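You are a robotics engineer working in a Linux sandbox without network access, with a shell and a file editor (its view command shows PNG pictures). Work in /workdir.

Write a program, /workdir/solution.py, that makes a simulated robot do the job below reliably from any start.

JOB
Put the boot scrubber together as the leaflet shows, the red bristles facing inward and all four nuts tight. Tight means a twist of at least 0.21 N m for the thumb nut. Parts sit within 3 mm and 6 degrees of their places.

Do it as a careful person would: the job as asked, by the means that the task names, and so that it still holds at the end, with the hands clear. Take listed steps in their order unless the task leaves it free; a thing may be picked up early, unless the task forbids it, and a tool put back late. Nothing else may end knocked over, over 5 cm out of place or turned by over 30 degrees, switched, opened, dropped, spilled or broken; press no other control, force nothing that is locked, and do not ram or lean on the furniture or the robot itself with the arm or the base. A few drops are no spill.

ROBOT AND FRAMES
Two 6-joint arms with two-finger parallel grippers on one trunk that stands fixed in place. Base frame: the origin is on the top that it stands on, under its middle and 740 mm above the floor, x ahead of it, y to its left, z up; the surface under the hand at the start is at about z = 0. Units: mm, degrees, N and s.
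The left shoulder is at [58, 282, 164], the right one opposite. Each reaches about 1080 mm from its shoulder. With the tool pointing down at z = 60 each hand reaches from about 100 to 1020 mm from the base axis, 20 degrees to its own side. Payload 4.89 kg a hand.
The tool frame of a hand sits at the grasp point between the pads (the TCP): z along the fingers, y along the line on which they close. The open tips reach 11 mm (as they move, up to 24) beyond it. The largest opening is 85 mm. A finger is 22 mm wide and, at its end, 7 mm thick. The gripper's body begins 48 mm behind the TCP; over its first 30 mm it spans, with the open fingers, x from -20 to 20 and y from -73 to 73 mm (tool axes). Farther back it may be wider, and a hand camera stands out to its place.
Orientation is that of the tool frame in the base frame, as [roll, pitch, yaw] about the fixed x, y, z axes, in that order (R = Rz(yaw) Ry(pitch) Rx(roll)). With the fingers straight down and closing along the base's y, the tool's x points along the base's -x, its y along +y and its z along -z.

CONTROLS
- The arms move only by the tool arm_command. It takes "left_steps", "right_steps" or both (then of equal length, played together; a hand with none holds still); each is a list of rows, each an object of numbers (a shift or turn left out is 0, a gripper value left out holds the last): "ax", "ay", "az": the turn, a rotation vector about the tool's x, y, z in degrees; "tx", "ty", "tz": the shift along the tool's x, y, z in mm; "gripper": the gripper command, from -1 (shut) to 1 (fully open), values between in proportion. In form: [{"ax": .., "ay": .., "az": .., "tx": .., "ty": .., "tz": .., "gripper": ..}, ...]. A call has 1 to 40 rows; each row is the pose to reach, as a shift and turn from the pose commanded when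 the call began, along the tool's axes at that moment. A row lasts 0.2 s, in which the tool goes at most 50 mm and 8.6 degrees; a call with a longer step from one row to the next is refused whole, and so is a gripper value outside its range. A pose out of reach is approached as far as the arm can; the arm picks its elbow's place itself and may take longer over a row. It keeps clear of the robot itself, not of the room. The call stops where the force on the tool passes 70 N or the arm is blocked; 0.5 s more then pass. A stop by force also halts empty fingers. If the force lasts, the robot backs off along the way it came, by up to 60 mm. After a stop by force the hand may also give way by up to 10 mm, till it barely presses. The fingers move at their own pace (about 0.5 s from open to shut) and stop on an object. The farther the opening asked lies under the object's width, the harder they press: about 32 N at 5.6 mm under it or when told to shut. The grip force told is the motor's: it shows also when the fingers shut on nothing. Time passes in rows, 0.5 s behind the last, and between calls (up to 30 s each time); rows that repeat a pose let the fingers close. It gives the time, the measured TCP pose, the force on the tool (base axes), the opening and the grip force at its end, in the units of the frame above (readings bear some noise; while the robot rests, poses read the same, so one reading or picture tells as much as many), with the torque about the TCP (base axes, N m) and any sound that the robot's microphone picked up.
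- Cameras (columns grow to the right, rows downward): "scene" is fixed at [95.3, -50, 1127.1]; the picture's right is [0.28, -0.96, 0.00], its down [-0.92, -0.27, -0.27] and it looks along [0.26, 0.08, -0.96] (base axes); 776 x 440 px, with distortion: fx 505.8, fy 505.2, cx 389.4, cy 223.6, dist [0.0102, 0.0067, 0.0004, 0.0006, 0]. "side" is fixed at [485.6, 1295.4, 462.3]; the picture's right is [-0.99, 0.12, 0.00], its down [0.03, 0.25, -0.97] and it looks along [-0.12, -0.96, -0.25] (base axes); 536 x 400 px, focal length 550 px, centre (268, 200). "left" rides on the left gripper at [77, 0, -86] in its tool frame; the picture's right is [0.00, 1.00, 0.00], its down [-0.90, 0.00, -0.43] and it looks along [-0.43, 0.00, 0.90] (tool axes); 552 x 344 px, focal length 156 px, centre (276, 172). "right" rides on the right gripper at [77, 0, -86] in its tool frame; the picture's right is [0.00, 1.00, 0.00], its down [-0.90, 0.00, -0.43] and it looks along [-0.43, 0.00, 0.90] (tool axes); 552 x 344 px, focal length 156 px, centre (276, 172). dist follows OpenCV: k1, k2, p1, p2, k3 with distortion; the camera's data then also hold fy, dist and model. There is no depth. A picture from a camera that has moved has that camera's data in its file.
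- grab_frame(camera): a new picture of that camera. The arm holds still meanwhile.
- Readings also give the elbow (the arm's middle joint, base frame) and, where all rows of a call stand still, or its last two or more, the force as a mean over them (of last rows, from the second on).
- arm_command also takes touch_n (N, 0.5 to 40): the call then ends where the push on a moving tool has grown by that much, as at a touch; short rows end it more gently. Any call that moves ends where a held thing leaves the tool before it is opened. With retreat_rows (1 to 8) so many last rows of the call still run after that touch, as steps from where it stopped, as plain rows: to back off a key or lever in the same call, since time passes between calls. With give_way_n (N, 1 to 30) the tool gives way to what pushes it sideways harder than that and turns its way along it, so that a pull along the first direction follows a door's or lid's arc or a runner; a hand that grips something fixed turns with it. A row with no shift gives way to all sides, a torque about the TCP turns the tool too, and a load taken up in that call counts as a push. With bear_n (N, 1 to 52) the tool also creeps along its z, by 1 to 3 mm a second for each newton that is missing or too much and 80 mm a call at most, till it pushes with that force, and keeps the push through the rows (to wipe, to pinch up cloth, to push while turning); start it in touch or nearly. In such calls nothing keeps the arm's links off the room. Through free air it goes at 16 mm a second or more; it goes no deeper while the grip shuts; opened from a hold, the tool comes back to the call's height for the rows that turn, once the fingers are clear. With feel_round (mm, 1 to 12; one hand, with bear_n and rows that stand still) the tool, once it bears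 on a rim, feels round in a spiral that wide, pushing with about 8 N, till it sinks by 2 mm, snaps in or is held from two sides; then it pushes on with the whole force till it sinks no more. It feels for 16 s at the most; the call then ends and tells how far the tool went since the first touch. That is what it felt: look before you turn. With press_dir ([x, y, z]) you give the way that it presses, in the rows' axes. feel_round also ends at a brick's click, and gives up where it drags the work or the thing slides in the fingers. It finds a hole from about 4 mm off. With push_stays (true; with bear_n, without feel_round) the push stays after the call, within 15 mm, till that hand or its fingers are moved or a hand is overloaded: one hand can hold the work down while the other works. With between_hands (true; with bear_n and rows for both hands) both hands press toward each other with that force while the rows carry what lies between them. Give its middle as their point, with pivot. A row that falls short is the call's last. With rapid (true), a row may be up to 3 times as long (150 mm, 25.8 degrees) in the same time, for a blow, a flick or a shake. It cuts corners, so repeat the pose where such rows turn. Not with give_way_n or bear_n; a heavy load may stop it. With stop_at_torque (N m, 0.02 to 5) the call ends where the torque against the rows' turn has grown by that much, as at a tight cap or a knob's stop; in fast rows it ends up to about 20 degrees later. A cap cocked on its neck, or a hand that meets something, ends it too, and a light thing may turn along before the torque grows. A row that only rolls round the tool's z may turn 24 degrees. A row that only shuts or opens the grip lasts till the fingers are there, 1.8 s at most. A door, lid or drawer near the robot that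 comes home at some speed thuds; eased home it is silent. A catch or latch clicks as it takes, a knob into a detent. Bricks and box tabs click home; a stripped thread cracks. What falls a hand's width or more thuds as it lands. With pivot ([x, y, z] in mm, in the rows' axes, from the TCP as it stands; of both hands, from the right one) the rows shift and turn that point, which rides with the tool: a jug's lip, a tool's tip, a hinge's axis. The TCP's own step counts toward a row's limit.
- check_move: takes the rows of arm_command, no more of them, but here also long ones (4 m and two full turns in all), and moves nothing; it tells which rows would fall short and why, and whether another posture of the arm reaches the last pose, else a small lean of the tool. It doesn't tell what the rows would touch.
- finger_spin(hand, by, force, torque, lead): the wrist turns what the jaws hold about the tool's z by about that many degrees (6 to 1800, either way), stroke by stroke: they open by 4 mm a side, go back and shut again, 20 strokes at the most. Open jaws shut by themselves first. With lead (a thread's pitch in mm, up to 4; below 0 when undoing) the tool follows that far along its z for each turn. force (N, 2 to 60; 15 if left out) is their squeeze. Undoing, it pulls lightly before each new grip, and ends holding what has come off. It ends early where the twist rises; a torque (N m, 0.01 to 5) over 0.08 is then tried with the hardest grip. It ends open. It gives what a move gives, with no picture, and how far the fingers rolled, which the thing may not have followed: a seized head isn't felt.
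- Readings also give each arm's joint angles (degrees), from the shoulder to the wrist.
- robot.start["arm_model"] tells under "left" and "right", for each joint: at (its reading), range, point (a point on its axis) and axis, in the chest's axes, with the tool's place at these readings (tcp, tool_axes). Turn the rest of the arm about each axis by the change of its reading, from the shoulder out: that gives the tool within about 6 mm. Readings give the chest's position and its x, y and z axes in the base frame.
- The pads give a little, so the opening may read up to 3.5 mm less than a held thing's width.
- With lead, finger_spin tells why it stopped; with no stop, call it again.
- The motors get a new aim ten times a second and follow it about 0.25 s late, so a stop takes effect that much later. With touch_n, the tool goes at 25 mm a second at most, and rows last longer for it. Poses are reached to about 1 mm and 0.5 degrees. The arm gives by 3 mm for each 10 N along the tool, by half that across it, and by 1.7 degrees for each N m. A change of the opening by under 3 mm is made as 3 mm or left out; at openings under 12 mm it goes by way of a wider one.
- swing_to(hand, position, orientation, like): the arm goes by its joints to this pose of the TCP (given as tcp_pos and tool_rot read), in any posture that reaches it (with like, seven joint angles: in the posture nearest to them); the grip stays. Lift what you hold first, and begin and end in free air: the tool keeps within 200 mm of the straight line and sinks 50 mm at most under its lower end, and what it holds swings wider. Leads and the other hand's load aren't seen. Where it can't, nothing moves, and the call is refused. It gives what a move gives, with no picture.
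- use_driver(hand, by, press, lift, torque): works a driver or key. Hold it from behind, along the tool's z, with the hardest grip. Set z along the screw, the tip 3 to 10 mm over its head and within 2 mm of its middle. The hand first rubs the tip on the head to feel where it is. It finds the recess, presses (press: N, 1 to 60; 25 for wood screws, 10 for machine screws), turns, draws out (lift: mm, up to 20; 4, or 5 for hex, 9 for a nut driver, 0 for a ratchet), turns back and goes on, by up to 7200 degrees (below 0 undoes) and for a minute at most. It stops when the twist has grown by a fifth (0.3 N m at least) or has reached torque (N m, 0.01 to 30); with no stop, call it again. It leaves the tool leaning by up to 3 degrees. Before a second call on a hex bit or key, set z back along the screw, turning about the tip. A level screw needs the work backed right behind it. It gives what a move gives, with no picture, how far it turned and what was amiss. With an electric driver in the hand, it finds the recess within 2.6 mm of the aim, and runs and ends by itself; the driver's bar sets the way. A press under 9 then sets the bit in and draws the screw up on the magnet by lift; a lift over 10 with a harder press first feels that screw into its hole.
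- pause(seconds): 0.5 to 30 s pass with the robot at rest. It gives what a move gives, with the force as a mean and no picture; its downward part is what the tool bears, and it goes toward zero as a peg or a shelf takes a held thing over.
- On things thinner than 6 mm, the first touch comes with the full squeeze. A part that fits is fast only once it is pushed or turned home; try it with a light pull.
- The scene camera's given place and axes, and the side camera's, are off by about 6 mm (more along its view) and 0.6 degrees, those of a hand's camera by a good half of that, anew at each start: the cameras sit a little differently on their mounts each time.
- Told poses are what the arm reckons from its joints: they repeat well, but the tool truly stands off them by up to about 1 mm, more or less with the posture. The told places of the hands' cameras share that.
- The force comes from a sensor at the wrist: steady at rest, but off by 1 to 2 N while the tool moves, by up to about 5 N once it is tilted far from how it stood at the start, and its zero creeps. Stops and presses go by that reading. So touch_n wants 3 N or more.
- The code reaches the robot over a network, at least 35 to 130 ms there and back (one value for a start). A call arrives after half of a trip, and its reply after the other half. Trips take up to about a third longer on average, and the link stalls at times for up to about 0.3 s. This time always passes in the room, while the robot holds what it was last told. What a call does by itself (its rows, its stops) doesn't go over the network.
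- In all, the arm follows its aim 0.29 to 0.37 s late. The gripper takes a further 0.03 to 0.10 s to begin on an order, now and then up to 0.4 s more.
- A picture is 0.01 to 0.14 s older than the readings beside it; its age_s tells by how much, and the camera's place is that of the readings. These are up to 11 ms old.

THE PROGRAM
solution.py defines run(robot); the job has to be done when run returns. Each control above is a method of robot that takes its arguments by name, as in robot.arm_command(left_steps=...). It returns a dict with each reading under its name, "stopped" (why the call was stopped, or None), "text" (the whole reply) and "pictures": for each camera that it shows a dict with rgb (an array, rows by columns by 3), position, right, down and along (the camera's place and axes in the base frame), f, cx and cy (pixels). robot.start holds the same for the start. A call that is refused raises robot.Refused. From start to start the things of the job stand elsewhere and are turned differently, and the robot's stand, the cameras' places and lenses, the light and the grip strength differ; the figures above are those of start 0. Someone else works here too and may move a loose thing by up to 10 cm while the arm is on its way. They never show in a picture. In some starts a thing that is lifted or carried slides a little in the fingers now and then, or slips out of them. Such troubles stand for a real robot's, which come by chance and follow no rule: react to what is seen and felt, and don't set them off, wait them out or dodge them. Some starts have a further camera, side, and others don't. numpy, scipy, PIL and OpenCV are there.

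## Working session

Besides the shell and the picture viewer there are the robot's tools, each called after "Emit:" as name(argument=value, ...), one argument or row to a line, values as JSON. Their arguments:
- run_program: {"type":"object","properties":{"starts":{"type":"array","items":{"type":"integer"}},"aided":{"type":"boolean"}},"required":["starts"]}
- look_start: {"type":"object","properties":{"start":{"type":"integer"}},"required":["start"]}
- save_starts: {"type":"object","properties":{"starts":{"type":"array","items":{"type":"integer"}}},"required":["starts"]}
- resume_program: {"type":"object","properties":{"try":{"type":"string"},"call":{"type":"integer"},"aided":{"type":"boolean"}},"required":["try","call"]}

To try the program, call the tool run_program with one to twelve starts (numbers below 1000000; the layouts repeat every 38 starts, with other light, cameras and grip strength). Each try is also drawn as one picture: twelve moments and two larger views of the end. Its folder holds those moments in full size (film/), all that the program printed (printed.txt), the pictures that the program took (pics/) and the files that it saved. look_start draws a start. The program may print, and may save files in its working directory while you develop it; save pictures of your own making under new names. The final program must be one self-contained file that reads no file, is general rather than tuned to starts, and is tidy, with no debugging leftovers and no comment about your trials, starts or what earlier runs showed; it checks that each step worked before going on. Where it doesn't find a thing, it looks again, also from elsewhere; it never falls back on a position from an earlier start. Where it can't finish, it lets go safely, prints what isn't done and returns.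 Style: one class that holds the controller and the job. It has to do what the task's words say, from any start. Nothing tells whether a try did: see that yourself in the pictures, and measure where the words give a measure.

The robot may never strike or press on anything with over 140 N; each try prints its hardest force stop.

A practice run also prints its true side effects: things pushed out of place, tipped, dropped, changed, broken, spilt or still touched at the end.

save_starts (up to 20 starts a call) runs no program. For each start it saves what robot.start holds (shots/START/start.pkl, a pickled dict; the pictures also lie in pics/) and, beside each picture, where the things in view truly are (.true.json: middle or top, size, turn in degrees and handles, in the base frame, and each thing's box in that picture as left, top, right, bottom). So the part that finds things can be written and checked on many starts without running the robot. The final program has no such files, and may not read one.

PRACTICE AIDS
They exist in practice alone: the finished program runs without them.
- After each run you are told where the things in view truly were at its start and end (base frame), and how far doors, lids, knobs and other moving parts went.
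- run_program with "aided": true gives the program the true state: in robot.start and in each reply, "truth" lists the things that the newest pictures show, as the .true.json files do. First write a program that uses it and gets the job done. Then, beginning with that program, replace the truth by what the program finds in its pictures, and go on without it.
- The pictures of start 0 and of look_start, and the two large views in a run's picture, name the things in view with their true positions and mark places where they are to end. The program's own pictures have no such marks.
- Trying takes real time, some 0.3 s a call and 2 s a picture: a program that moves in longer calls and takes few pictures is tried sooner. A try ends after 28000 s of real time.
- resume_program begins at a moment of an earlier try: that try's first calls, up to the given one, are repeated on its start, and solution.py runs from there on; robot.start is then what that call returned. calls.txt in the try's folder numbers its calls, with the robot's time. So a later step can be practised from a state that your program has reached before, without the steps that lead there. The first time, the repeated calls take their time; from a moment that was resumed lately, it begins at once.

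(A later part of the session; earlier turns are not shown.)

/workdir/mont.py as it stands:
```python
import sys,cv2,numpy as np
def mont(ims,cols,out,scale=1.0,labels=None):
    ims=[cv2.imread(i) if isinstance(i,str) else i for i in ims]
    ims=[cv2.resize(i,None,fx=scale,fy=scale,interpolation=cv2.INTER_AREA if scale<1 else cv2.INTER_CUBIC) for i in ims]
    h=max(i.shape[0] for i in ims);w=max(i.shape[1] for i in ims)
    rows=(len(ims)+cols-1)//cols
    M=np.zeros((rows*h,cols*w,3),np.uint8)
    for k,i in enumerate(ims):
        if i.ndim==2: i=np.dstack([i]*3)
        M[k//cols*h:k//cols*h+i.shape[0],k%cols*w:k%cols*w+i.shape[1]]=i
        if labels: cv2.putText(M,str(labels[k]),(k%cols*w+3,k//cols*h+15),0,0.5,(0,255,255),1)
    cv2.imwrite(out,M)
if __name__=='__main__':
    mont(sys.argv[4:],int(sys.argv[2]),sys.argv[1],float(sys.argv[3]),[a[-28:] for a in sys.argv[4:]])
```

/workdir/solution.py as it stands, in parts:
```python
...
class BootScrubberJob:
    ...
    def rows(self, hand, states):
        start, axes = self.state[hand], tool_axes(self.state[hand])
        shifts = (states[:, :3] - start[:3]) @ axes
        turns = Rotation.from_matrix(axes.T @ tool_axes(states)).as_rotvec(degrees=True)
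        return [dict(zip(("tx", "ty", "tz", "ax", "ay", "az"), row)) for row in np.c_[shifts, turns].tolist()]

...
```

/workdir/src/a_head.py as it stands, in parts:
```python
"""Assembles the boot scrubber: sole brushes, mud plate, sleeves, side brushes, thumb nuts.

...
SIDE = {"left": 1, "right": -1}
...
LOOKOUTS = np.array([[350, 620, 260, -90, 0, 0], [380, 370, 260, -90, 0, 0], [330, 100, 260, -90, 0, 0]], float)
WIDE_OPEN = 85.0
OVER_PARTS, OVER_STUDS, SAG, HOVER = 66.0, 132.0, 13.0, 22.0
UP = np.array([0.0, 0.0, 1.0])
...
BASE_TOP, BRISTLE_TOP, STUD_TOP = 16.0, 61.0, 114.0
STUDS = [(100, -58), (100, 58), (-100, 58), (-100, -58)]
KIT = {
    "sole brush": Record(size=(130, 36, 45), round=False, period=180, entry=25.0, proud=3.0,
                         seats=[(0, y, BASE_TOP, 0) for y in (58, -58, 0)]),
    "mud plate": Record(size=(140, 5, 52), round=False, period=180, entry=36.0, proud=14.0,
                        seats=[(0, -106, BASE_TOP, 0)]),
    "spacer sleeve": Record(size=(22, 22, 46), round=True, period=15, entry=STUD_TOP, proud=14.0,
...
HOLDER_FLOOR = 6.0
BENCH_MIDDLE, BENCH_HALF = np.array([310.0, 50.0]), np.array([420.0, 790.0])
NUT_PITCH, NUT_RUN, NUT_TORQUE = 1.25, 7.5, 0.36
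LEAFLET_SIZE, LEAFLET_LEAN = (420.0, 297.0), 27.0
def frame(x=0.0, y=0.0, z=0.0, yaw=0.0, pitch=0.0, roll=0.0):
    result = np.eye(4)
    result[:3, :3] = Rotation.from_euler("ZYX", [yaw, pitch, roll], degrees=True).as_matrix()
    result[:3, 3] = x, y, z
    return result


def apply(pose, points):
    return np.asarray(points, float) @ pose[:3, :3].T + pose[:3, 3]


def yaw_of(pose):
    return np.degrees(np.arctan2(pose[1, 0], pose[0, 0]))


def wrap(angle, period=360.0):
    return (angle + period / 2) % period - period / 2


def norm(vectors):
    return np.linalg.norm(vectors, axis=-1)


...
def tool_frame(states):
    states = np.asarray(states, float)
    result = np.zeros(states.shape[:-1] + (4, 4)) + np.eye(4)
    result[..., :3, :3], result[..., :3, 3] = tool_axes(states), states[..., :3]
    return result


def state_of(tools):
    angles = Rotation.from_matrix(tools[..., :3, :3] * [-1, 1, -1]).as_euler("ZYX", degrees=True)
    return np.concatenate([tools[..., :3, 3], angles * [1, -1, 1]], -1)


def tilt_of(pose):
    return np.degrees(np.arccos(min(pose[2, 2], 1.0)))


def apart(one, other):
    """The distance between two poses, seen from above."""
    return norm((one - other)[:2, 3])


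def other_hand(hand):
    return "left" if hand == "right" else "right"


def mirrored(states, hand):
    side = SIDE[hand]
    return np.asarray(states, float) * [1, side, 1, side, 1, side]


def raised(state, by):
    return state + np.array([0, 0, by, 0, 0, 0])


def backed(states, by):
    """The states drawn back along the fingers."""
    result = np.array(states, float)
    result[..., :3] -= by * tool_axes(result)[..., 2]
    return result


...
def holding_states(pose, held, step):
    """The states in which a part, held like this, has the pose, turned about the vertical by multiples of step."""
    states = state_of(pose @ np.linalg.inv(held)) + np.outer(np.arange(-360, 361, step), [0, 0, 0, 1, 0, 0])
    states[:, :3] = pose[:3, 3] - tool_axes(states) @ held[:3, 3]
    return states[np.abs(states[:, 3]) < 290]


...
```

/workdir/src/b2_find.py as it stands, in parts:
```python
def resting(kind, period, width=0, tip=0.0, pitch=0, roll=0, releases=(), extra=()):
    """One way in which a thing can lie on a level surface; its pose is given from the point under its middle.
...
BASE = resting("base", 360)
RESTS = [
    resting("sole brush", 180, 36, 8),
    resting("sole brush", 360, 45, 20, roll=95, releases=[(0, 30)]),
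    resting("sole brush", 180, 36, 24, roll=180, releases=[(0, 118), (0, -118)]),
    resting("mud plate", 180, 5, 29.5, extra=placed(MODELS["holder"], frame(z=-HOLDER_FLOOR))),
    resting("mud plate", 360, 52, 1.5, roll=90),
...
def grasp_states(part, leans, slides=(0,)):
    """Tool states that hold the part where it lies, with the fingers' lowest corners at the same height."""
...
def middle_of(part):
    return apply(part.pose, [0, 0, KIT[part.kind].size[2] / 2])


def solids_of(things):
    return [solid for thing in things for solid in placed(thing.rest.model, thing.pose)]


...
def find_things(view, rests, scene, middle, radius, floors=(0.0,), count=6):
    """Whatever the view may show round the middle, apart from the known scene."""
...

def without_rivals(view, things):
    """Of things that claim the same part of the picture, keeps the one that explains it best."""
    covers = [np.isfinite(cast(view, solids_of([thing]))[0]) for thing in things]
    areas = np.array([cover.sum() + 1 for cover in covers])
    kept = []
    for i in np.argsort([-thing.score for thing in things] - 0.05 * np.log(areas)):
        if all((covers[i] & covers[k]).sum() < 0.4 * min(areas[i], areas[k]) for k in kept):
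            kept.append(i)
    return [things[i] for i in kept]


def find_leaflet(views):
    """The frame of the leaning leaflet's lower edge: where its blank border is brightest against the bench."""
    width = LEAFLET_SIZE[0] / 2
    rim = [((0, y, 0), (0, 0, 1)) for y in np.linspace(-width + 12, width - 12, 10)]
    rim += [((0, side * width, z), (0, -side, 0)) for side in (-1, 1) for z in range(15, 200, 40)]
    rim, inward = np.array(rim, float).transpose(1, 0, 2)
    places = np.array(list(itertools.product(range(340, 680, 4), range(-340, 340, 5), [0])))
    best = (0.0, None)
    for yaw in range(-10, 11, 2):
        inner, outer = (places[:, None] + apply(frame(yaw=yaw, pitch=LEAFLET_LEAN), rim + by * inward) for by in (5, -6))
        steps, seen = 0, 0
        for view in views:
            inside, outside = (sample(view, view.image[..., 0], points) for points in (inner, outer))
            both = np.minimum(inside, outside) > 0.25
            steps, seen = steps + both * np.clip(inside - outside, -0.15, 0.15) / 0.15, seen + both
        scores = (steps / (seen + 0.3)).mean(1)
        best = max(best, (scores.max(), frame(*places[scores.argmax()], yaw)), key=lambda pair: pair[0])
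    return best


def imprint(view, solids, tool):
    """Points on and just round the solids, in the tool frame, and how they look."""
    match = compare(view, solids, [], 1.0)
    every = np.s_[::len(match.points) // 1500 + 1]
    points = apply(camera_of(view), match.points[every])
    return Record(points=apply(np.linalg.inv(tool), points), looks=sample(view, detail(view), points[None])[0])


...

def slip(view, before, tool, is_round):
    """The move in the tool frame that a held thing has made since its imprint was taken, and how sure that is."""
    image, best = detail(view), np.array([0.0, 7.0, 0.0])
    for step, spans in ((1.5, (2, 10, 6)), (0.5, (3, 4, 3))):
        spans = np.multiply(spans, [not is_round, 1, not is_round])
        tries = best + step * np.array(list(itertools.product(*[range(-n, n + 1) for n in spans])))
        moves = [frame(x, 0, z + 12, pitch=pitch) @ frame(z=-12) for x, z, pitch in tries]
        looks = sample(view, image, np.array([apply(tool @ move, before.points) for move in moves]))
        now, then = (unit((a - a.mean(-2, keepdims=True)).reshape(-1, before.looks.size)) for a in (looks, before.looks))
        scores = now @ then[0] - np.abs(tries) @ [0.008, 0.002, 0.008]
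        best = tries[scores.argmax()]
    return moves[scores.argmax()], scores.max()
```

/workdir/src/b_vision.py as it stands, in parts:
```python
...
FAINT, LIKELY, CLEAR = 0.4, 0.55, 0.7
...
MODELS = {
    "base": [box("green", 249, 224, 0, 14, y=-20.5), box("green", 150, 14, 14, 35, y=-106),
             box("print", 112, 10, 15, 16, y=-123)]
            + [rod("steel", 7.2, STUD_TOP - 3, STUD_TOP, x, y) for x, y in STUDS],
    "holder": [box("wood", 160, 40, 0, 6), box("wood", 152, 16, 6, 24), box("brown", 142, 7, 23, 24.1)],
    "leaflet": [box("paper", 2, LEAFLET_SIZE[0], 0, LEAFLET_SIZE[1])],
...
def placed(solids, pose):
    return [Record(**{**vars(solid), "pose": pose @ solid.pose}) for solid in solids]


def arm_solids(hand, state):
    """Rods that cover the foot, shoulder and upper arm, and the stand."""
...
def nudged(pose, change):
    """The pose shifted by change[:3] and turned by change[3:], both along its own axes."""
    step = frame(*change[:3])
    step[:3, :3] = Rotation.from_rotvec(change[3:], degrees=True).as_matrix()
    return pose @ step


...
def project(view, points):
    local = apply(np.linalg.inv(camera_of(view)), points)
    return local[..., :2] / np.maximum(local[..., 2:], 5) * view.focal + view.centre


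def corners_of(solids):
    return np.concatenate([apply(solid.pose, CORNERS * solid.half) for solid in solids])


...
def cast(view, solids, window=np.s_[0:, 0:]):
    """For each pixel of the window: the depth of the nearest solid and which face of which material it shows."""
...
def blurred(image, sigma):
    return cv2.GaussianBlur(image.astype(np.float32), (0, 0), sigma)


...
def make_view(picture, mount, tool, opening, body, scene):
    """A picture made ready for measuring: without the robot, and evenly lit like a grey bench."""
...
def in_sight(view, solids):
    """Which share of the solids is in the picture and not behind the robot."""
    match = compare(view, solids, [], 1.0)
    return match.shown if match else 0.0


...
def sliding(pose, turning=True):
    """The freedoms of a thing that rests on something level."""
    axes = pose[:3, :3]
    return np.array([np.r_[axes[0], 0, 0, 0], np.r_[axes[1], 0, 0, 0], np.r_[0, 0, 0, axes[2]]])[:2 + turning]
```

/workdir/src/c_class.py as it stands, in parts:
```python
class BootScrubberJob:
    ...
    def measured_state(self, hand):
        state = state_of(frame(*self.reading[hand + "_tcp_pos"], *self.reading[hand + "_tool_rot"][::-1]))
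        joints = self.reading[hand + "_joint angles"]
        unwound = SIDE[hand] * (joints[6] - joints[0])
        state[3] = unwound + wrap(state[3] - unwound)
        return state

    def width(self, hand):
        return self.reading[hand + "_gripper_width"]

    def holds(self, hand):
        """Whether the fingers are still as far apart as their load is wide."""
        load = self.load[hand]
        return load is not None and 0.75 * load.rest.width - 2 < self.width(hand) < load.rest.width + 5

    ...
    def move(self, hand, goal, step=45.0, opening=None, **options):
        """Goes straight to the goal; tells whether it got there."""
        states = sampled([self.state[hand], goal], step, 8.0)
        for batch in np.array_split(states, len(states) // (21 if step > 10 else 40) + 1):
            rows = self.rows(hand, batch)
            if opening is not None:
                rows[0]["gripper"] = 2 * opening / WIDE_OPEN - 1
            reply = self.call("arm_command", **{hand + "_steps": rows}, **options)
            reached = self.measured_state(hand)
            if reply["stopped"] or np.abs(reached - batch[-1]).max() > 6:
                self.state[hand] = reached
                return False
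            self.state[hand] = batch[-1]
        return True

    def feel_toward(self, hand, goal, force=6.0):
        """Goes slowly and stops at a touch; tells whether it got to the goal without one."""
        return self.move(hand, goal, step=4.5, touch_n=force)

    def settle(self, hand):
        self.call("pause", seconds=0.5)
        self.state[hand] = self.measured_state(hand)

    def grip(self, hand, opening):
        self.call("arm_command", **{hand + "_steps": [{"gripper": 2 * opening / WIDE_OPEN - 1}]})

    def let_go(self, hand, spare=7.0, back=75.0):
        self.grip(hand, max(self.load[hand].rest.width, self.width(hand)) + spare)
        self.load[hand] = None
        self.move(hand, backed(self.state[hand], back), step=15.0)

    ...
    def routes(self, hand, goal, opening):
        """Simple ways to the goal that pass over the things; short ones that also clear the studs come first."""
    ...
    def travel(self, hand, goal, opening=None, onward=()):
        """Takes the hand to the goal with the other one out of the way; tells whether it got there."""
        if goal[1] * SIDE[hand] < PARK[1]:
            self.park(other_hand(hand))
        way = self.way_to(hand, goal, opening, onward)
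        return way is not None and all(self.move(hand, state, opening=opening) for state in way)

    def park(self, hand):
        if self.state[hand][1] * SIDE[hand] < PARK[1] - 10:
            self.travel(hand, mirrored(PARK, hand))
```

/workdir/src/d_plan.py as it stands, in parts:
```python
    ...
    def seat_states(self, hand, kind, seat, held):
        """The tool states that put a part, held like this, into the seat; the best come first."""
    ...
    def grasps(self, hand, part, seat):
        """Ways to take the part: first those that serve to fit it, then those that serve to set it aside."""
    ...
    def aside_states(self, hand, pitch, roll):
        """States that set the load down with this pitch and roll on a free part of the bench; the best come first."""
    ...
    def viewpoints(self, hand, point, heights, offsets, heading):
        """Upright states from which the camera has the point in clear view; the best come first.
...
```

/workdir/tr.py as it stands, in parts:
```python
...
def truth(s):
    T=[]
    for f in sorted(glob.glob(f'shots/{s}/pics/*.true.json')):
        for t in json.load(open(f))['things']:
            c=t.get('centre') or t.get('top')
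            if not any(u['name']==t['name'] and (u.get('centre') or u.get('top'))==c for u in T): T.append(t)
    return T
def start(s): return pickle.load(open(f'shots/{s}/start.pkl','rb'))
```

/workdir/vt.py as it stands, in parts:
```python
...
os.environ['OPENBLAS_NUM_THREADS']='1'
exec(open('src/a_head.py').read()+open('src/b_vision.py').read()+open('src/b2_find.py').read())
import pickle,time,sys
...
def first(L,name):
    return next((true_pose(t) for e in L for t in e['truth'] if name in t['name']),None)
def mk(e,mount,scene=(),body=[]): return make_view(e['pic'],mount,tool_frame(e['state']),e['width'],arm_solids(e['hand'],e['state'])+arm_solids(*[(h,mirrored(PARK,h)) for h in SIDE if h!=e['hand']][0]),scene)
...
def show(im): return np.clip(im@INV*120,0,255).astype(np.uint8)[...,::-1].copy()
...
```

```bash
cd /workdir && df -h . | tail -1 && du -sh runs && ls runs/009_start38/pics | head -4 && python - <<'E'
s=open('src/b2_find.py').read()
s=s.replace('resting("sole brush", 180, 36, 8)','resting("sole brush", 180, 36, 11)')
a=s.index("def without_rivals"); b=s.index("def find_leaflet")
s=s[:a]+'''def merged(view, known, found):
    """The known and the newly found things; of two that claim the same part of the picture, the surer one."""
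    things = known + found
    covers = [np.isfinite(cast(view, solids_of([thing]))[0]) for thing in things]
    areas = np.array([cover.sum() + 1 for cover in covers])
    kept = []
    for i in np.argsort([-thing.score for thing in things] - 0.05 * np.log(areas)):
        if all(max(i, k) < len(known) or (covers[i] & covers[k]).sum() < 0.4 * min(areas[i], areas[k]) for k in kept):
            kept.append(i)
    return [things[i] for i in kept]


'''+s[b:]
s=s.replace("def imprint(view, solids, tool):","def imprint(view, solids):").replace("apply(np.linalg.inv(tool), points), looks","apply(np.linalg.inv(view.tool), points), looks")
s=s.replace("def slip(view, before, tool, is_round):","def slip(view, before, is_round):").replace("apply(tool @ move,","apply(view.tool @ move,")
s=s.replace('''    """The move in the tool frame that a held thing has made since its imprint was taken, and how sure that is."""''','''    """The move in the tool frame that a held thing has plainly made since its imprint was taken."""''')
s=s.replace("""    return moves[scores.argmax()], scores.max()""","""    x, z, pitch = best * (np.abs(best) >= 2) * (scores.max() > FAINT)
    return frame(x, 0, z + 12, pitch=pitch) @ frame(z=-12)""")
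open('src/b2_find.py','w').write(s)
s=open('src/a_head.py').read()
s=s.replace("NUT_PITCH, NUT_RUN,","SEARCH_SPOTS = np.array(list(itertools.product((110, 340, 560), (-640, -430, -220, 0, 220, 430, 640), [0])), float)\nNUT_PITCH, NUT_RUN,")
open('src/a_head.py','w').write(s)
E
cat > src/e_look.py <<'E'

    # ---------------------------------------------------------------- looking

    def assembly(self):
        """The base and what has been fitted to it, in the frame of the base."""
        return MODELS["base"] + [solid for kind, seat in self.fitted for solid in placed(MODELS[kind], frame(*seat))]

    def backdrop(self):
        solids = [] if self.holder is None else placed(MODELS["holder"], self.holder)
        if self.leaflet is not None:
            solids += placed(MODELS["leaflet"], self.leaflet @ frame(pitch=LEAFLET_LEAN))
        return solids

    def scene(self, hand):
        return self.backdrop() + (placed(self.assembly(), self.base[hand]) if self.base else [])

    def view_of(self, hand, picture):
        body = [solid for side in SIDE for solid in arm_solids(side, self.state[side])]
        return make_view(picture, self.mount[hand], tool_frame(self.state[hand]), self.width(hand), body, self.scene(hand))

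    def look(self, hand):
        self.settle(hand)
        return self.view_of(hand, self.call("grab_frame", camera=hand)["pictures"][hand])

    def look_from(self, hand, states):
        """A view from the first of the states that the hand gets to, or None."""
        for state in states[:3] + states[3:30:6]:
            if self.travel(hand, state, None if self.load[hand] else WIDE_OPEN):
                return self.look(hand)
        return None

    def get_bearings(self):
        """Finds the leaflet and, roughly, the base."""
        pictures = self.robot.start["pictures"]
        views = [self.view_of(hand, pictures[hand]) for hand in SIDE]
        overview = self.view_of("left", pictures["scene"])
        for y, hand in itertools.product((330, 150, 0), SIDE):
            sureness, self.leaflet = find_leaflet(views)
            bases = [base for view in [overview, *views]
                     for base in find_things(view, [BASE], self.backdrop(), BENCH_MIDDLE, 380, count=2) if base.score > LIKELY]
            if bases:
                self.base = dict.fromkeys(SIDE, max(bases, key=lambda base: base.score).pose)
            if bases and sureness > 0.3:
                return
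            self.leaflet = None
            view = self.look_from(hand, [mirrored([330, y, z, 0, 0, 0], hand) for z in (320, 380)])
            views += [view] if view else []
        raise RuntimeError("the base or the leaflet was not found")

    def locate_base(self, hand, mount=None):
        """Measures the base from all round; the mount of the hand's camera is measured too if it is given."""
        base = self.base[hand]
        view = self.look_from(hand, self.viewpoints(hand, base[:3, 3], (340, 400), (80, 140), self.state[hand][3]))
        found = find_things(view, [BASE], self.backdrop(), base[:3, 3], 160, count=2) if view else []
        if found:
            base = self.base[hand] = max(found, key=lambda thing: thing.score).pose
        aims = [(turn, (0, 0, BASE_TOP), (260, 330, 400), (60, 20, 120)) for turn in (0, 180)]
        aims += [(-90 * np.sign(y), (x, y, STUD_TOP), (125, 160, 200, 250), (45, 0, 90)) for x, y in STUDS]
        views = [view]
        for turn, point, heights, offsets in sorted(aims, key=lambda aim: SIDE[hand] * wrap(yaw_of(base) + aim[0])):
            views.append(self.look_from(hand, self.viewpoints(hand, apply(base, point), heights, offsets, wrap(yaw_of(base) + turn))))
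        views = [view for view in views if view]
        base = align(views, self.assembly(), base, sliding(base), self.backdrop(), (6, 5, 4, 3, 2, 1.4, 1, 1, 1), mount)
        scores = [likeness(view, placed(self.assembly(), base), self.backdrop()) for view in views]
        if len(views) < 3 or np.median(scores) < FAINT:
            raise RuntimeError("the base could not be measured")
        self.base[hand] = base

    def survey(self, hand):
        """Notes the parts on the hand's side of the bench."""
        views = [self.look_from(hand, [mirrored(raised(state, by), hand) for by in (0, 60)]) for state in LOOKOUTS]
        self.locate_base(hand, self.mount[hand])
        for view in filter(None, views):
            self.review(hand, view, view.told[:3, 3], 340)

    def needed(self, kind):
        return len(KIT[kind].seats) - sum(kind == other for other, _ in self.fitted)

    def forget(self, part):
        self.loose = [other for other in self.loose if other is not part]

    def review(self, hand, view, middle, radius, wanted=None):
        """Brings the loose parts up to date with the view round the middle; the wanted kind may lie any way up."""
        def close(part):
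            return norm(middle_of(part) - view.told[:3, 3]) < 230

        rests = [rest for rest in RESTS if self.needed(rest.kind) and (rest.upright or rest.kind == wanted)]
        for part in self.loose:
            if (close(part) and norm((middle_of(part) - middle)[:2]) < radius - 20
                    and any(part.rest is rest for rest in rests) and in_sight(view, solids_of([part])) > 0.85):
                self.forget(part)
        found = [part for part in find_things(view, rests, self.scene(hand), middle, radius, count=radius // 55)
                 if part.score > (LIKELY if close(part) else 0.48) and part.pose[0, 3] < self.leaflet[0, 3] + 180
                 and (close(part) or not any(part.kind == old.kind and apart(part.pose, old.pose) < 20 for old in self.vacant))]
        self.loose = merged(view, self.loose, found)

    def plan_search(self, point):
        """Lists where to look next: at the point from two sides, then all over the bench."""
        point = point * [1, 1, 0]
        spots = sorted(SEARCH_SPOTS, key=lambda spot: norm(spot - point))
        self.unsearched = [(point, 0), (point, 150)] + [(spot, 0) for spot in spots]

    def search(self, kind, views=0):
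        """Looks on until enough parts of the kind are known, but at least so many times."""
        while self.unsearched and (views > 0 or sum(part.kind == kind for part in self.loose) < self.needed(kind)):
            point, turn = self.unsearched.pop(0)
            hand = max(SIDE, key=lambda side: SIDE[side] * (point[1] - self.state[side][1] / 5))
            view = self.look_from(hand, self.viewpoints(hand, point, (250, 320, 400), (30, 90, 170), self.state[hand][3] + turn))
            if view:
                self.review(hand, view, point, 240, kind)
                views -= 1

    def inspect(self, hand, part, heading):
        """The part as a close look shows it, or None if it isn't there."""
        top = middle_of(part) + UP * part.rest.size[2] / 2
        view = self.look_from(hand, self.viewpoints(hand, top, (135, 175, 225, 300), (35, 0, 77, 120), heading))
        if view is None:
            return None
        self.forget(part)
        self.review(hand, view, top, 170, part.kind)
        again = [other for other in self.loose if other.kind == part.kind and norm(middle_of(other) - middle_of(part)) < 30]
        if not again:
            self.vacant.append(part)
            self.plan_search(top)
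        return min(again, key=lambda other: apart(other.pose, part.pose), default=None)

    def shows(self, hand, view, model, pose, within, turning=True):
        """Whether the view, as far as it can tell, agrees that the model is at the pose."""
        scene = self.scene(hand) + solids_of([part for part in self.loose if part.pose is not pose])
        if in_sight(view, placed(model, pose)) < 0.3:
            return True
        seen = align([view], model, pose, sliding(pose, turning), scene, (2, 2, 1.4, 1))
        return apart(seen, pose) < within and likeness(view, placed(model, seen), scene) > FAINT

    def base_stayed(self, hand, view):
        load, base = self.load[hand], self.base[hand]
        scene = self.backdrop() + solids_of(self.loose) + placed(MODELS[load.kind], view.tool @ load.held)
        seen = align([view], self.assembly(), base, sliding(base), scene, (4, 3, 2))
        return apart(seen, base) < 6 and likeness(view, placed(self.assembly(), seen), scene) > FAINT
E
cat > src/f_job.py <<'E'

    # ---------------------------------------------------------------- handling the parts

    def choose(self, kind, seat, failures):
        """The hand, part and grasp that promise most."""
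        options = []
        for part, hand in itertools.product(self.loose, SIDE):
            across = part.pose[1, 3] * SIDE[hand]
            grasp = next(self.grasps(hand, part, seat), None) if part.kind == kind and across > -220 else None
            if grasp:
                worth = (grasp.merit + 400 * min(part.score, CLEAR) + min(across, 0) / 4 - abs(self.state[hand][1]) / 25
                         + 150 * (not part.rest.upright and part.score > CLEAR)
                         - 70 * sum(hand == side and apart(part.pose, pose) < 20 for side, pose in failures))
                options.append((worth, hand, part, grasp))
        if not options:
            raise RuntimeError(f"no {kind} was found that can be taken")
        return max(options, key=lambda option: option[0])[1:]

    def pick(self, hand, part, seat, doubt):
        """Takes the part and lifts it. With doubt, a last look makes sure that it still lies there."""
        grasp = next((grasp for grasp in self.grasps(hand, part, seat)
                      if self.travel(hand, backed(grasp.state, 75), grasp.opening, [grasp.state])), None)
        if grasp is None:
            return False
        view = self.look(hand)
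        if doubt and not self.shows(hand, view, part.rest.model, part.pose, 3.5, part.rest.period > 1):
            return False
        if not (self.move(hand, backed(grasp.state, 45)) and self.feel_toward(hand, grasp.state, 8.0)):
            self.move(hand, backed(grasp.state, 75))
            return False
        miss = state_of(tool_frame(np.zeros(6)) @ np.linalg.inv(tool_frame(grasp.state)) @ tool_frame(self.measured_state(hand)))
        held = frame(miss[0], 0, miss[2], pitch=miss[4]) @ grasp.held
        self.grip(hand, 0)
        load = self.load[hand] = Record(kind=part.kind, rest=part.rest, gripped=held, held=held, direct=grasp.direct)
        if not self.holds(hand):
            self.let_go(hand)
            return False
        view = self.look(hand)
        load.imprint = imprint(view, placed(MODELS[part.kind], view.tool @ held))
        self.forget(part)
        if part.kind == "mud plate" and part.rest.upright:
            self.holder = part.pose @ frame(z=-HOLDER_FLOOR)
        if self.move(hand, raised(self.state[hand], 20), step=15.0):
            self.move(hand, backed(self.state[hand], 50))
        return True

    def follow_load(self, hand):
        """Looks how far the load has slid in the fingers."""
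        load, view = self.load[hand], self.look(hand)
        if self.holds(hand):
            load.held = slip(view, load.imprint, KIT[load.kind].round) @ load.gripped
        return view

    def set_aside(self, hand):
        """Stands the load on a free part of the bench, the right way up if the grasp allows."""
        load = self.load[hand]
        for release in load.rest.releases:
            states = self.aside_states(hand, *release)
            for state in states[:3] + states[3:40:7]:
                if self.holds(hand) and self.travel(hand, raised(state, 70), onward=[state, backed(state, 75)]):
                    self.settle(hand)
                    if self.move(hand, raised(state, SAG + 5)):
                        self.feel_toward(hand, raised(state, -4), 5.0)
                    if self.holds(hand):
                        self.move(hand, raised(self.state[hand], 1.5))
                        pose = tool_frame(self.state[hand]) @ load.held
                        self.let_go(hand)
                        self.loose.append(Record(kind=load.kind, rest=load.rest, pose=pose, score=0.0))
                        return self.inspect(hand, self.loose[-1], self.state[hand][3]) is not None
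        return False

    def proudness(self, hand, seat):
        """How far the load is above the seat."""
        return (tool_frame(self.measured_state(hand)) @ self.load[hand].held)[2, 3] - seat[2]

    def lower_in(self, hand, seat, reach):
        """Lowers the load into the seat below, feeling round so far if it catches; tells whether it went home."""
        load, spec = self.load[hand], KIT[self.load[hand].kind]
        states = holding_states(self.base[hand] @ frame(*seat), load.held, spec.period)
        home = states[np.abs(states[:, 3] - self.state[hand][3]).argmin()]
        self.move(hand, raised(home, spec.entry + SAG - seat[2]), step=10.0)
        self.feel_toward(hand, raised(home, -8))
        if self.holds(hand) and self.proudness(hand, seat) > 2.5:
            self.call("arm_command", **{hand + "_steps": [{}] * 3}, bear_n=10, feel_round=reach)
            self.state[hand] = self.measured_state(hand)
            if self.proudness(hand, seat) > 2.5:
                self.feel_toward(hand, raised(self.state[hand], home[2] - 8 - self.state[hand][2]))
                self.follow_load(hand)
        if self.holds(hand) and -6 < self.proudness(hand, seat) < spec.proud:
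            return True
        self.move(hand, raised(self.state[hand], spec.entry + HOVER - seat[2] - self.proudness(hand, seat)), step=10.0)
        return False

    def insert(self, hand, seat):
        """Carries the load to the seat, puts it in and lets go; tells whether it is seen to sit there."""
        load, spec = self.load[hand], KIT[self.load[hand].kind]
        for reach in (4, 6, 9):
            if not any(self.holds(hand) and self.travel(hand, raised(state, spec.entry + HOVER - seat[2]), onward=[state])
                       for state in self.seat_states(hand, load.kind, seat, load.held)[:8]):
                return False
            if not self.base_stayed(hand, self.follow_load(hand)):
                before = self.base[hand]
                self.locate_base(hand)
                self.base[other_hand(hand)] = self.base[hand] @ np.linalg.inv(before) @ self.base[other_hand(hand)]
            elif self.holds(hand) and self.lower_in(hand, seat, reach):
                self.let_go(hand, back=45.0)
                pose = self.base[hand] @ frame(*seat)
                return self.shows(hand, self.look(hand), MODELS[load.kind], pose, 6.0, not spec.round)
        return False

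    def tighten(self, hand, seat):
        """Spins the nut that rests on the stud down until it is tight."""
        nut = Record(rest=next(rest for rest in RESTS if rest.kind == "thumb nut"), pose=np.eye(4))
        held = np.linalg.inv(tool_frame(grasp_states(nut, [0])[0]))
        state = next((state for state in self.seat_states(hand, "thumb nut", seat, held)[:8]
                      if self.travel(hand, raised(state, 40), 49.0, [state])), None)
        if state is None:
            return False
        self.settle(hand)
        self.move(hand, raised(state, 20))
        turned, tight = 0.0, False
        while not tight and turned < 4500:
            if not self.move(hand, raised(state, -min(turned / 360 * NUT_PITCH, NUT_RUN)), step=8.0):
                break
            reply = self.call("finger_spin", hand=hand, by=1800, force=15, torque=NUT_TORQUE, lead=NUT_PITCH)
            self.state[hand] = self.measured_state(hand)
            turned += max(reply["fingers rolled"], 300)
            tight = "rose to the torque" in str(reply["stopped"])
        self.move(hand, raised(self.state[hand], 45), step=15.0)
        return tight and turned > 0.7 * 360 * NUT_RUN / NUT_PITCH

    def fit(self, kind, seat):
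        """Fills the seat with a part of the kind, whatever slips or is moved on the way."""
        failures = []
        for _ in range(14):
            self.search(kind)
            hand, part, grasp = self.choose(kind, seat, failures)
            seen = self.inspect(hand, part, grasp.state[3])
            if not (seen and self.pick(hand, seen, seat, not any(apart(seen.pose, pose) < 2 for _, pose in failures))):
                failures.append((hand, (seen or part).pose))
                continue
            if self.load[hand].direct and self.insert(hand, seat) and (kind != "thumb nut" or self.tighten(hand, seat)):
                self.fitted.append((kind, seat if kind != "thumb nut" else np.subtract(seat, [0, 0, NUT_RUN, 0])))
                return
            if self.holds(hand) and self.set_aside(hand):
                continue
            if self.holds(hand):
                raise RuntimeError(f"there is no place to set the {kind} down")
            self.load[hand], self.vacant = None, []
            self.plan_search(self.state[hand][:3])
            self.search(kind, views=1)
        raise RuntimeError(f"a {kind} would not go into its place")

    # ---------------------------------------------------------------- the job

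    def run(self):
        try:
            self.get_bearings()
            for hand in ("right", "left"):
                self.survey(hand)
            for kind, spec in KIT.items():
                self.plan_search(np.mean([part.pose[:3, 3] for part in self.loose if part.kind == kind] or [UP], axis=0))
                for seat in spec.seats:
                    self.fit(kind, seat)
        except (RuntimeError, self.robot.Refused) as trouble:
            missing = ", ".join(f"{self.needed(kind)} x {kind}" for kind in KIT if self.needed(kind))
            print(f"Stopped: {trouble}. Not fitted: {missing}.")
        for hand in sorted(SIDE, key=lambda side: self.load[side] is None):
            if self.holds(hand):
                self.set_aside(hand)
            self.park(hand)


def run(robot):
    BootScrubberJob(robot).run()
E
cat > src/z_dev.py <<'E'


import pickle,traceback,time,sys
LOG=[]
np.set_printoptions(suppress=True,linewidth=200,precision=1)
def log(*a):
    with open('dev.txt','a') as f: print(len(LOG),int(J.reading['time']),*a,file=f)
def true_pose(t):
    k=t['name']; c=t['centre']
    if 'base' in k: return frame(c[0],c[1],0,t['yaw'])@frame(y=20.5)
    if k=='leaflet': return frame(c[0],c[1],0,t['yaw']+90)@frame(x=-96)
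    return frame(c[0],c[1],t['foot_top_z'][0],t['yaw']-90*(k=='side brush'))
def brief(x):
    if isinstance(x,Record):
        if hasattr(x,'rest') and hasattr(x,'pose'): return f"<{x.kind[:3]}{[i for i,r in enumerate(RESTS+[BASE]) if r is x.rest][0]} {middle_of(x).round().astype(int)} {yaw_of(x.pose):.0f} {x.score:.2f}>"
        if hasattr(x,'state'): return f"<g {x.state.round()} {x.opening} {x.direct}>"
        return '<>'
    if isinstance(x,(list,tuple)): return '('+' '.join(brief(y) for y in x[:5])+')'
    if isinstance(x,np.ndarray): return str((np.r_[x[:3,3],yaw_of(x)] if x.ndim==2 else x).round(1))
    if isinstance(x,float): return f'{x:.2f}'
    return str(x)
LAST={}
_align,_likeness,_slip=align,likeness,slip
def align(views,model,pose,*a,**k):
    r=_align(views,model,pose,*a,**k); LAST['d']=apart(r,pose); return r
def likeness(*a):
    r=LAST['l']=_likeness(*a); return r
class Dev(BootScrubberJob):
    def call(self,control,**k):
        r=super().call(control,**k)
        if control=='grab_frame':
            h=k['camera']; LOG.append(dict(tag=[f.name for f in traceback.extract_stack() if f.name not in('w','call','look','look_from')][-1],hand=h,pic={a:b for a,b in r['pictures'][h].items() if a!='rgb'},truth=r.get('truth'),state=self.state[h].copy(),states=dict(self.state),width=self.width(h),load=self.load[h] and dict(kind=self.load[h].kind,held=self.load[h].held),fitted=list(self.fitted),base=dict(self.base),mount=self.mount[h].copy(),leaflet=self.leaflet,holder=self.holder,png=cv2.imencode('.png',r['pictures'][h]['rgb'])[1],loose=[([i for i,q in enumerate(RESTS) if q is p.rest][0],p.pose,p.score) for p in self.loose]))
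            return r
        x=[l for l in r['text'].split('\n') if not l.startswith(('left_','right_','chest','time','stops so far'))]
        if x and not ('touch_n' in k and "row's line" in str(r['stopped']) and len(x)<3): log('TEXT',control,' | '.join(x)[:400])
        return r
    def move(self,hand,goal,**k):
        ok=super().move(hand,goal,**k)
        if not ok and 'touch_n' not in k: log('SHORT',(self.measured_state(hand)-goal).round(1),goal.round())
        return ok
    def way_to(self,hand,goal,*a):
        r=super().way_to(hand,goal,*a)
        if r is None: log('NOWAY',hand,self.state[hand].round(),goal.round(),len(list(itertools.islice(self.routes(hand,goal,self.width(hand)),2))))
        return r
    def near_truth(self,kind,p):
        c=[t for t in self.reading.get('truth') or [] if t['name']==kind]
        if not c: return ''
        t=min(c,key=lambda t:norm(t['centre']-p)); return f"true {(t['centre']-p).round(1)} tilt {t['tilt']} yaw {t['yaw']}"
    def extra(self,name,a,r):
        if name=='inspect' and r: return self.near_truth(r.kind,middle_of(r))
        if name in('shows','base_stayed'): return f"d {LAST['d']:.1f} like {LAST['l']:.2f}"
        if name=='follow_load':
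            L=self.load[a[0]]; m=L.held@np.linalg.inv(L.gripped)
            return f"slid {m[:3,3].round(1)} {tilt_of(m):.1f} w {self.width(a[0])} "+self.near_truth(L.kind,apply(r.tool@L.held,[0,0,KIT[L.kind].size[2]/2]))
        if name=='locate_base': return f"{brief(self.base[a[0]])} mount {self.mount[a[0]].round(2)} like {LAST['l']:.2f}"
        if name=='get_bearings': return brief(self.base['left'])+brief(self.leaflet)
        if name=='survey': return ' '.join(map(brief,self.loose))
        if name=='pick': return f"{self.state[a[0]].round()} w {self.width(a[0])} direct {self.load[a[0]] and self.load[a[0]].direct}"
        if name=='lower_in': return f"proud {self.proudness(a[0],a[1]):.1f} force {self.reading[a[0]+'_force']}"
        return ''
    def review(self,hand,view,middle,radius,*a,**k):
        old=list(self.loose); t=time.process_time(); r=super().review(hand,view,middle,radius,*a,**k)
        same=lambda p,L: any(p.rest is q.rest and apart(p.pose,q.pose)<15 for q in L)
        log('review',radius,f'{time.process_time()-t:.1f}s','+',*[brief(p) for p in self.loose if not same(p,old)],'-',*[brief(p) for p in old if not same(p,self.loose)])
        return r
    if NOSPIN:
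        def tighten(self,hand,seat): return True
def wrapm(name):
    f=getattr(Dev,name)
    def w(self,*a,**k):
        r=f(self,*a,**k); log(name.upper() if r is not None and r is not True and not r or (name=='inspect' and r is None) else name,*[brief(x) for x in a if not isinstance(x,list)],'->',brief(r),self.extra(name,a,r)); return r
    setattr(Dev,name,w)
for n in 'get_bearings locate_base survey inspect shows base_stayed pick follow_load set_aside lower_in insert tighten fit make_room hand_over'.split():
    if hasattr(Dev,n): wrapm(n)
def run(robot):
    global J
    J=Dev(robot)
    try: J.run()
    except Exception: log('CRASH',traceback.format_exc())
    log('END',len(J.fitted),'cpu',int(time.process_time()))
    pickle.dump(LOG,open('log.pkl','wb'))
E
cat > mk.sh <<'E'
#!/bin/sh
# mk.sh final | dev [NOSPIN] [extra file]
cd /workdir
cat src/a_head.py src/b_vision.py src/b2_find.py src/c_class.py src/d_plan.py src/e_look.py src/f_job.py > final.py
if [ "$1" = final ]; then cp final.py solution.py; else (cat final.py; echo "NOSPIN=${2:-0}"; cat src/z_dev.py $3) > solution.py; fi
python -m py_compile solution.py && wc -l final.py
E
chmod +x mk.sh; sed -i '/self.done = \[\]/d' src/c_class.py; ./mk.sh dev 1
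```

```text
/dev/vda        252G  3.2G   79G   4% /
1.7G	runs
000_left.json
000_left.png
000_right.json
000_right.png
1200 final.py
```

```bash
cd /workdir && python - <<'E'
s=open('src/f_job.py').read()
a=s.index("        miss = state_of("); b=s.index("        self.grip(hand, 0)")
s=s[:a]+'''        miss = np.linalg.inv(tool_frame(self.measured_state(hand))) @ tool_frame(grasp.state)
        held = frame(miss[0, 3], 0, miss[2, 3], pitch=np.degrees(miss[0, 2])) @ grasp.held
'''+s[b:]
open('src/f_job.py','w').write(s)
E
cat > mock.py <<'E'
# kinematic stand-in with flat-shaded pictures, to catch plain errors: mock.py START [n:rest ...] drops the n-th lift into that rest
import sys,os,time
os.environ['OPENBLAS_NUM_THREADS']='1'
src=open('solution.py').read(); from tr import *
s=int(sys.argv[1]); T=truth(s); st=start(s); DROPS=dict(map(int,a.split(':')) for a in sys.argv[2:])
os.makedirs(f'/tmp/m{s}',exist_ok=True); os.chdir(f'/tmp/m{s}'); open('dev.txt','w'); exec(compile(src,'/workdir/solution.py','exec')); cv2.setNumThreads(1)
W=[Record(kind=t['name'],pose=true_pose(t)) for t in T if t['name'] in KIT]
B=[true_pose(t) for t in T if 'base' in t['name']][0]
FIX=placed(MODELS['base'],B)+sum([placed(MODELS['holder'],p.pose@frame(z=-6)) for p in W if p.kind=='mud plate'],[])
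class M:
    Refused=ZeroDivisionError
    def __init__(m): m.start=st; m.r=dict(st,text='',stopped=None); m.held={}; m.n=0; m.spun=0
    def T(m,h): return frame(*m.r[h+'_tcp_pos'],*m.r[h+'_tool_rot'][::-1])
    def pause(m,seconds): return dict(m.r)
    def finger_spin(m,**k): m.spun+=1; return {**m.r,'fingers rolled':1000,'stopped':'rose to the torque' if m.spun%2==0 else None}
    def arm_command(m,left_steps=None,right_steps=None,**k):
        h='left' if left_steps else 'right'; rows=left_steps or right_steps; assert 0<len(rows)<=40
        T0=prev=m.T(h); j=list(m.r[h+'_joint angles']); stop=None
        for q in rows:
            T1=nudged(T0,np.array([q.get(a,0) for a in('tx','ty','tz','ax','ay','az')])); j[6]+=SIDE[h]*wrap(yaw_of(T1)-yaw_of(prev))
            assert Rotation.from_matrix(T1[:3,:3]@prev[:3,:3].T).magnitude()<.15 and norm((T1-prev)[:3,3])<50; prev=T1
            if h in m.held:
                p,H=m.held[h]; p.pose=T1@H; low=corners_of(placed(MODELS[p.kind],p.pose))[:,2].min()
                fl=KIT[p.kind].seats[0][2] if min(apart(p.pose,B@frame(*x)) for x in KIT[p.kind].seats)<8 else 0
                if 'touch_n' in k and low<fl: T1[2,3]+=fl-low; p.pose=T1@H; stop="row's line"; break
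                if m.n in DROPS and low>40:
                    p.pose=frame(p.pose[0,3]+10,p.pose[1,3]+15,0,yaw_of(p.pose)+7)@RESTS[DROPS.pop(m.n)].pose; del m.held[h]; m.r[h+'_gripper_width']=0; stop='left the tool'; break
        m.r[h+'_joint angles']=j; m.r[h+'_tcp_pos']=T1[:3,3]; m.r[h+'_tool_rot']=Rotation.from_matrix(T1[:3,:3]).as_euler('xyz',degrees=True); m.r['time']+=.6+.2*len(rows)
        if 'gripper' in rows[0]:
            m.r[h+'_gripper_width']=(rows[0]['gripper']+1)*42.5
            if h in m.held:
                p=m.held.pop(h)[0]
                if not m.held and 10<tilt_of(p.pose)%90<80:
                    a=Rotation.from_matrix(p.pose[:3,:3]).as_euler('ZYX',degrees=True); p.pose=frame(*p.pose[:2,3],0,a[0],0,round(a[2]/90)*90); p.pose[2,3]-=corners_of(placed(MODELS[p.kind],p.pose))[:,2].min()
            p=min(W,key=lambda p:norm(middle_of(p)-T1[:3,3]))
            if rows[0]['gripper']==-1 and norm(middle_of(p)-T1[:3,3])<70:
                H=np.linalg.inv(T1)@p.pose; m.held[h]=(p,H); m.r[h+'_gripper_width']=KIT[p.kind].size[int(abs(H[1,:3]).argmax())]; m.n+=1
        return dict(m.r,stopped=stop)
    def grab_frame(m,camera):
        C=m.T(camera)@np.array([[0,-.9026,-.4305,77],[1,0,0,0],[0,-.4305,.9026,-86],[0,0,0,1]])
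        px=np.dstack(np.meshgrid(np.arange(552),np.arange(344))); v=Record(told=C,mount=np.array([1,2,3,.3,.2,.1]),focal=156,centre=np.array([275.5,171.5])); v.rays=np.dstack([(px-v.centre)/156,np.ones((344,552))])
        f=cast(v,FIX+sum([placed(MODELS[p.kind],p.pose) for p in W],[]))[1]; c=np.array([x[:3] for x in MATERIALS.values()]); c[3]=1.4
        return dict(pictures={camera:dict(rgb=np.clip(blurred(c[f//3]*130,.7)+np.random.randn(344,552,3),0,255).astype(np.uint8),position=C[:3,3],right=C[:3,0],down=C[:3,1],along=C[:3,2],f=156,cx=276,cy=172)})
    def check_move(m,**k): assert len(list(k.values())[0])<=40; return dict(text='')
run(M())
E
./mk.sh dev 0; (timeout 560 python mock.py 0 2:1 8:6 & timeout 560 python mock.py 6 1:2 12:8 16:11; wait); cut -c1-190 /tmp/m0/dev.txt | head -50
```

```text
1200 final.py
Stopped: no spacer sleeve was found that can be taken. Not fitted: 1 x spacer sleeve, 2 x side brush, 4 x thumb nut.
0 0 get_bearings -> None [412.6  -3.5   0.  -83.7][ 552. -100.    0.    2.]
0 3 TEXT arm_command 
0 6 TEXT arm_command 
0 6 TEXT pause 
1 8 TEXT arm_command 
1 8 TEXT pause 
2 10 TEXT arm_command 
2 10 TEXT pause 
3 11 TEXT arm_command 
3 11 TEXT pause 
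4 12 TEXT arm_command 
4 12 TEXT pause 
5 15 TEXT arm_command 
5 15 TEXT pause 
6 17 TEXT arm_command 
6 17 TEXT pause 
7 20 TEXT arm_command 
7 20 TEXT pause 
8 24 TEXT arm_command 
8 28 TEXT arm_command 
8 28 TEXT pause 
9 30 TEXT arm_command 
9 30 TEXT pause 
10 30 locate_base right [1.1 1.9 2.6 0.3 0.2 0.1] -> None [412.4  -7.5   0.  -83. ] mount [1.1 1.9 2.6 0.3 0.2 0.1] like 0.86
10 30 review 340 2.2s + <sid7 [ 408 -324   18] -158 0.99> <thu10 [ 303 -463   10] 0 0.96> -
10 30 review 340 2.7s + <sid7 [ 427 -208   18] -170 1.00> <thu10 [ 576 -390   10] 0 0.97> <thu10 [ 283 -205   10] 0 0.97> -
10 30 review 340 3.6s + <thu10 [  87 -144   10] 0 0.97> <sol0 [181 128  22] 71 0.59> <mud3 [387 195  32] 115 0.51> -
10 30 survey right -> None <sid7 [ 427 -208   18] -170 1.00> <sid7 [ 408 -324   18] -158 1.00> <thu10 [  87 -144   10] 0 0.97> <thu10 [ 283 -205   10] 0 0.97> <thu10 [ 576 -390   10] 0 0.97>
10 33 TEXT arm_command 
10 36 TEXT arm_command 
10 39 TEXT arm_command 
10 39 TEXT pause 
11 40 TEXT arm_command 
11 40 TEXT pause 
12 42 TEXT arm_command 
12 42 TEXT pause 
13 44 TEXT arm_command 
13 44 TEXT pause 
14 46 TEXT arm_command 
14 46 TEXT pause 
15 48 TEXT arm_command 
15 48 TEXT pause 
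16 51 TEXT arm_command 
16 51 TEXT pause 
17 54 TEXT arm_command 
17 54 TEXT pause 
18 56 TEXT arm_command 
18 56 TEXT pause 
19 59 TEXT arm_command 
19 59 TEXT pause 
```

```bash
cd /workdir && sed -i "s/if not l.startswith(('left_'/if l and not l.startswith(('left_'/" src/z_dev.py && cat > ev.py <<'E'
import sys,re,glob
# ev.py RUN [starts]: the unusual lines of each try's log
fs=[f'/tmp/m{s}/dev.txt' for s in sys.argv[2:]] if sys.argv[1]=='m' else [f'runs/{sys.argv[1]}_start{s}/dev.txt' for s in sys.argv[2:]] or sorted(glob.glob(f'runs/{sys.argv[1]}_*/dev.txt'))
for f in fs:
    print('==',f.split('/')[-2]); n=0; last=None
    for l in open(f):
        l=' '.join(l.split()); w=l.split()
        if len(w)<4 and 'TEXT' in l: continue
        if len(w)<3 or not w[0].isdigit(): print(l[:160]); continue
        odd=w[2].isupper() or w[2] in('set_aside','make_room','hand_over')
        if 'TEXT finger_spin' in l: odd=False
        if odd and ((n<14 and w[:3]!=last) or w[2]=='END'):
            for a,b in (('the commanded pose is now the measured one',''),('TEXT arm_command ',''),('spacer ',''),('thumb ',''),('. ',' '),('.]',']'),('[ ','[')): l=l.replace(a,b)
            print(l[:170]); n+=1; last=w[:3]
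E
python ev.py m 0 6; grep -v TEXT /tmp/m6/dev.txt | tail -32 | cut -c1-150 | head -14
```

```text
== m0
0 3 TEXT arm_command
0 6 TEXT arm_command
1 8 TEXT arm_command
2 10 TEXT arm_command
3 11 TEXT arm_command
4 12 TEXT arm_command
5 15 TEXT arm_command
6 17 TEXT arm_command
7 20 TEXT arm_command
8 24 TEXT arm_command
8 28 TEXT arm_command
9 30 TEXT arm_command
10 33 TEXT arm_command
10 36 TEXT arm_command
110 471 END 14 cpu 114
== m6
0 4 TEXT arm_command
0 7 TEXT arm_command
1 9 TEXT arm_command
2 11 TEXT arm_command
3 12 TEXT arm_command
4 15 TEXT arm_command
5 16 TEXT arm_command
6 19 TEXT arm_command
7 22 TEXT arm_command
8 24 TEXT arm_command
9 27 TEXT arm_command
10 31 TEXT arm_command
10 34 TEXT arm_command
11 36 TEXT arm_command
98 437 END 7 cpu 150
72 308 inspect left <spa5 [220 176  23] 0 0.96> 90.00 -> <spa5 [220 176  23] 0 0.96> 
73 309 shows left <> [220.2 175.7   0.1   0. ] 3.50 False -> True d 0.4 like 0.94
74 315 SHORT [ -0.   0. -25.   0.  -0.   0.] [220. 176. 122.  90.   0.   0.]
74 315 pick left <spa5 [220 176  23] 0 0.96> (-100 -58 16.00 0) True -> True [220. 176.  97.  90.  -0.   0.] w 0 direct True
74 315 INSERT left (-100 -58 16.00 0) -> False 
75 316 review 240 1.0s + <spa6 [234 189  11] 128 0.73> -
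76 320 review 170 0.9s + -
76 320 INSPECT left <spa6 [234 189  11] 128 0.73> -52.07 -> None 
77 322 review 170 0.7s + -
77 322 INSPECT left <spa6 [117 329  11] 124 0.58> -56.45 -> None 
78 330 review 240 1.1s + -
79 330 review 240 1.2s + -
80 342 review 240 1.1s + -
81 354 review 240 1.0s + -
```

```bash
cd /workdir && cat > /tmp/a.py <<'E'
exec(open('vt.py').read())
C=pickle.load(open('cal9.pkl','rb')); ims=[];lab=[]
for s in (42,45,46,47):
    L=load(s); n=0
    for i,e in enumerate(L):
        for t in e['truth']:
            if t['name'] in KIT and t['tilt']>80 and t['centre'][2]<30 and norm(t['centre']-np.array(e['pic']['position']))<290 and e['tag']!='shut' and n<6:
                h=e['hand']; m=C[s][0][h] if abs(C[s][0][h]).max()<12 else np.zeros(6); sc=placed(MODELS['base'],first(L,'base')); v=mk(e,m,sc)
                r=merged(v,[],find_things(v,[r for r in RESTS if r.kind==t['name']],sc,np.array(t['centre']),170,count=3))
                r=[p for p in r if norm(middle_of(p)-t['centre'])<50]; n+=1
                print(s,i,e['tag'][:10],int(norm(t['centre']-np.array(e['pic']['position']))),t['yaw'],[([k for k,q in enumerate(RESTS) if q is p.rest][0],(middle_of(p)-t['centre']).round(1),round(yaw_of(p.pose@np.linalg.inv(p.rest.pose))),round(float(p.score),2)) for p in r])
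                c=project(v,np.array(t['centre'])); ims.append(np.vstack([cv2.getRectSubPix(x,(90,90),tuple(c)) for x in (e['pic']['rgb'][...,::-1].copy(),show(v.image))])); lab.append(f'{s}:{i}')
mont(ims,10,'v/a.png',1.7,lab)
E
python /tmp/a.py
```

```text
42 61 lifted 209 110.0 [(6, array([-0.1,  0.2,  1. ]), 23, 0.66)]
42 62 inspect sp 166 110.0 [(6, array([-1.1, -2.1,  1. ]), 21, 0.73)]
42 64 lifted 205 111.0 [(6, array([-0.3, -1.5,  1. ]), 22, 0.77)]
45 51 lifted 215 -83.0 [(6, array([ 5.3, -0.9,  1. ]), 8, 0.73)]
45 52 inspect sp 190 -83.0 []
45 54 lifted 206 -83.0 [(6, array([1.2, 1.9, 1. ]), 8, 0.63)]
45 58 inspect sp 167 -83.0 [(6, array([-2.6,  2.6,  1. ]), 10, 0.66)]
45 60 lifted 206 -83.0 [(6, array([-1.9,  4.8,  1. ]), 9, 0.67), (5, array([29.6, 29.8, 13.1]), 0, 0.51)]
45 61 inspect sp 269 -83.0 [(6, array([-4.2,  8.7,  1. ]), 6, 0.71)]
46 48 lifted 221 -143.0 [(6, array([4.5, 0.1, 1. ]), 127, 0.56)]
46 49 inspect sp 212 -143.0 []
46 51 lifted 220 -143.0 [(5, array([29.1, 15.6, 13.1]), 0, 0.46), (5, array([19.2, 28.8, 13.1]), 0, 0.44)]
46 61 inspect sp 182 -143.0 []
46 63 lifted 202 -143.0 [(6, array([ 1.8, -0.4,  1. ]), 125, 0.43)]
46 65 down 240 -143.0 []
47 16 lifted 192 -179.0 [(1, array([ 1.7,  0.8, -1.2]), -180, 0.96)]
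47 35 inspect sp 214 -179.0 [(1, array([ 2.5,  1.2, -0.2]), -179, 0.94)]
47 37 lifted 254 -179.0 [(1, array([ 3.6,  0.9, -0.2]), -178, 0.94)]
47 46 inspect sp 274 -179.0 []
47 57 inspect sp 276 -179.0 []
47 67 after 271 -179.0 []
```

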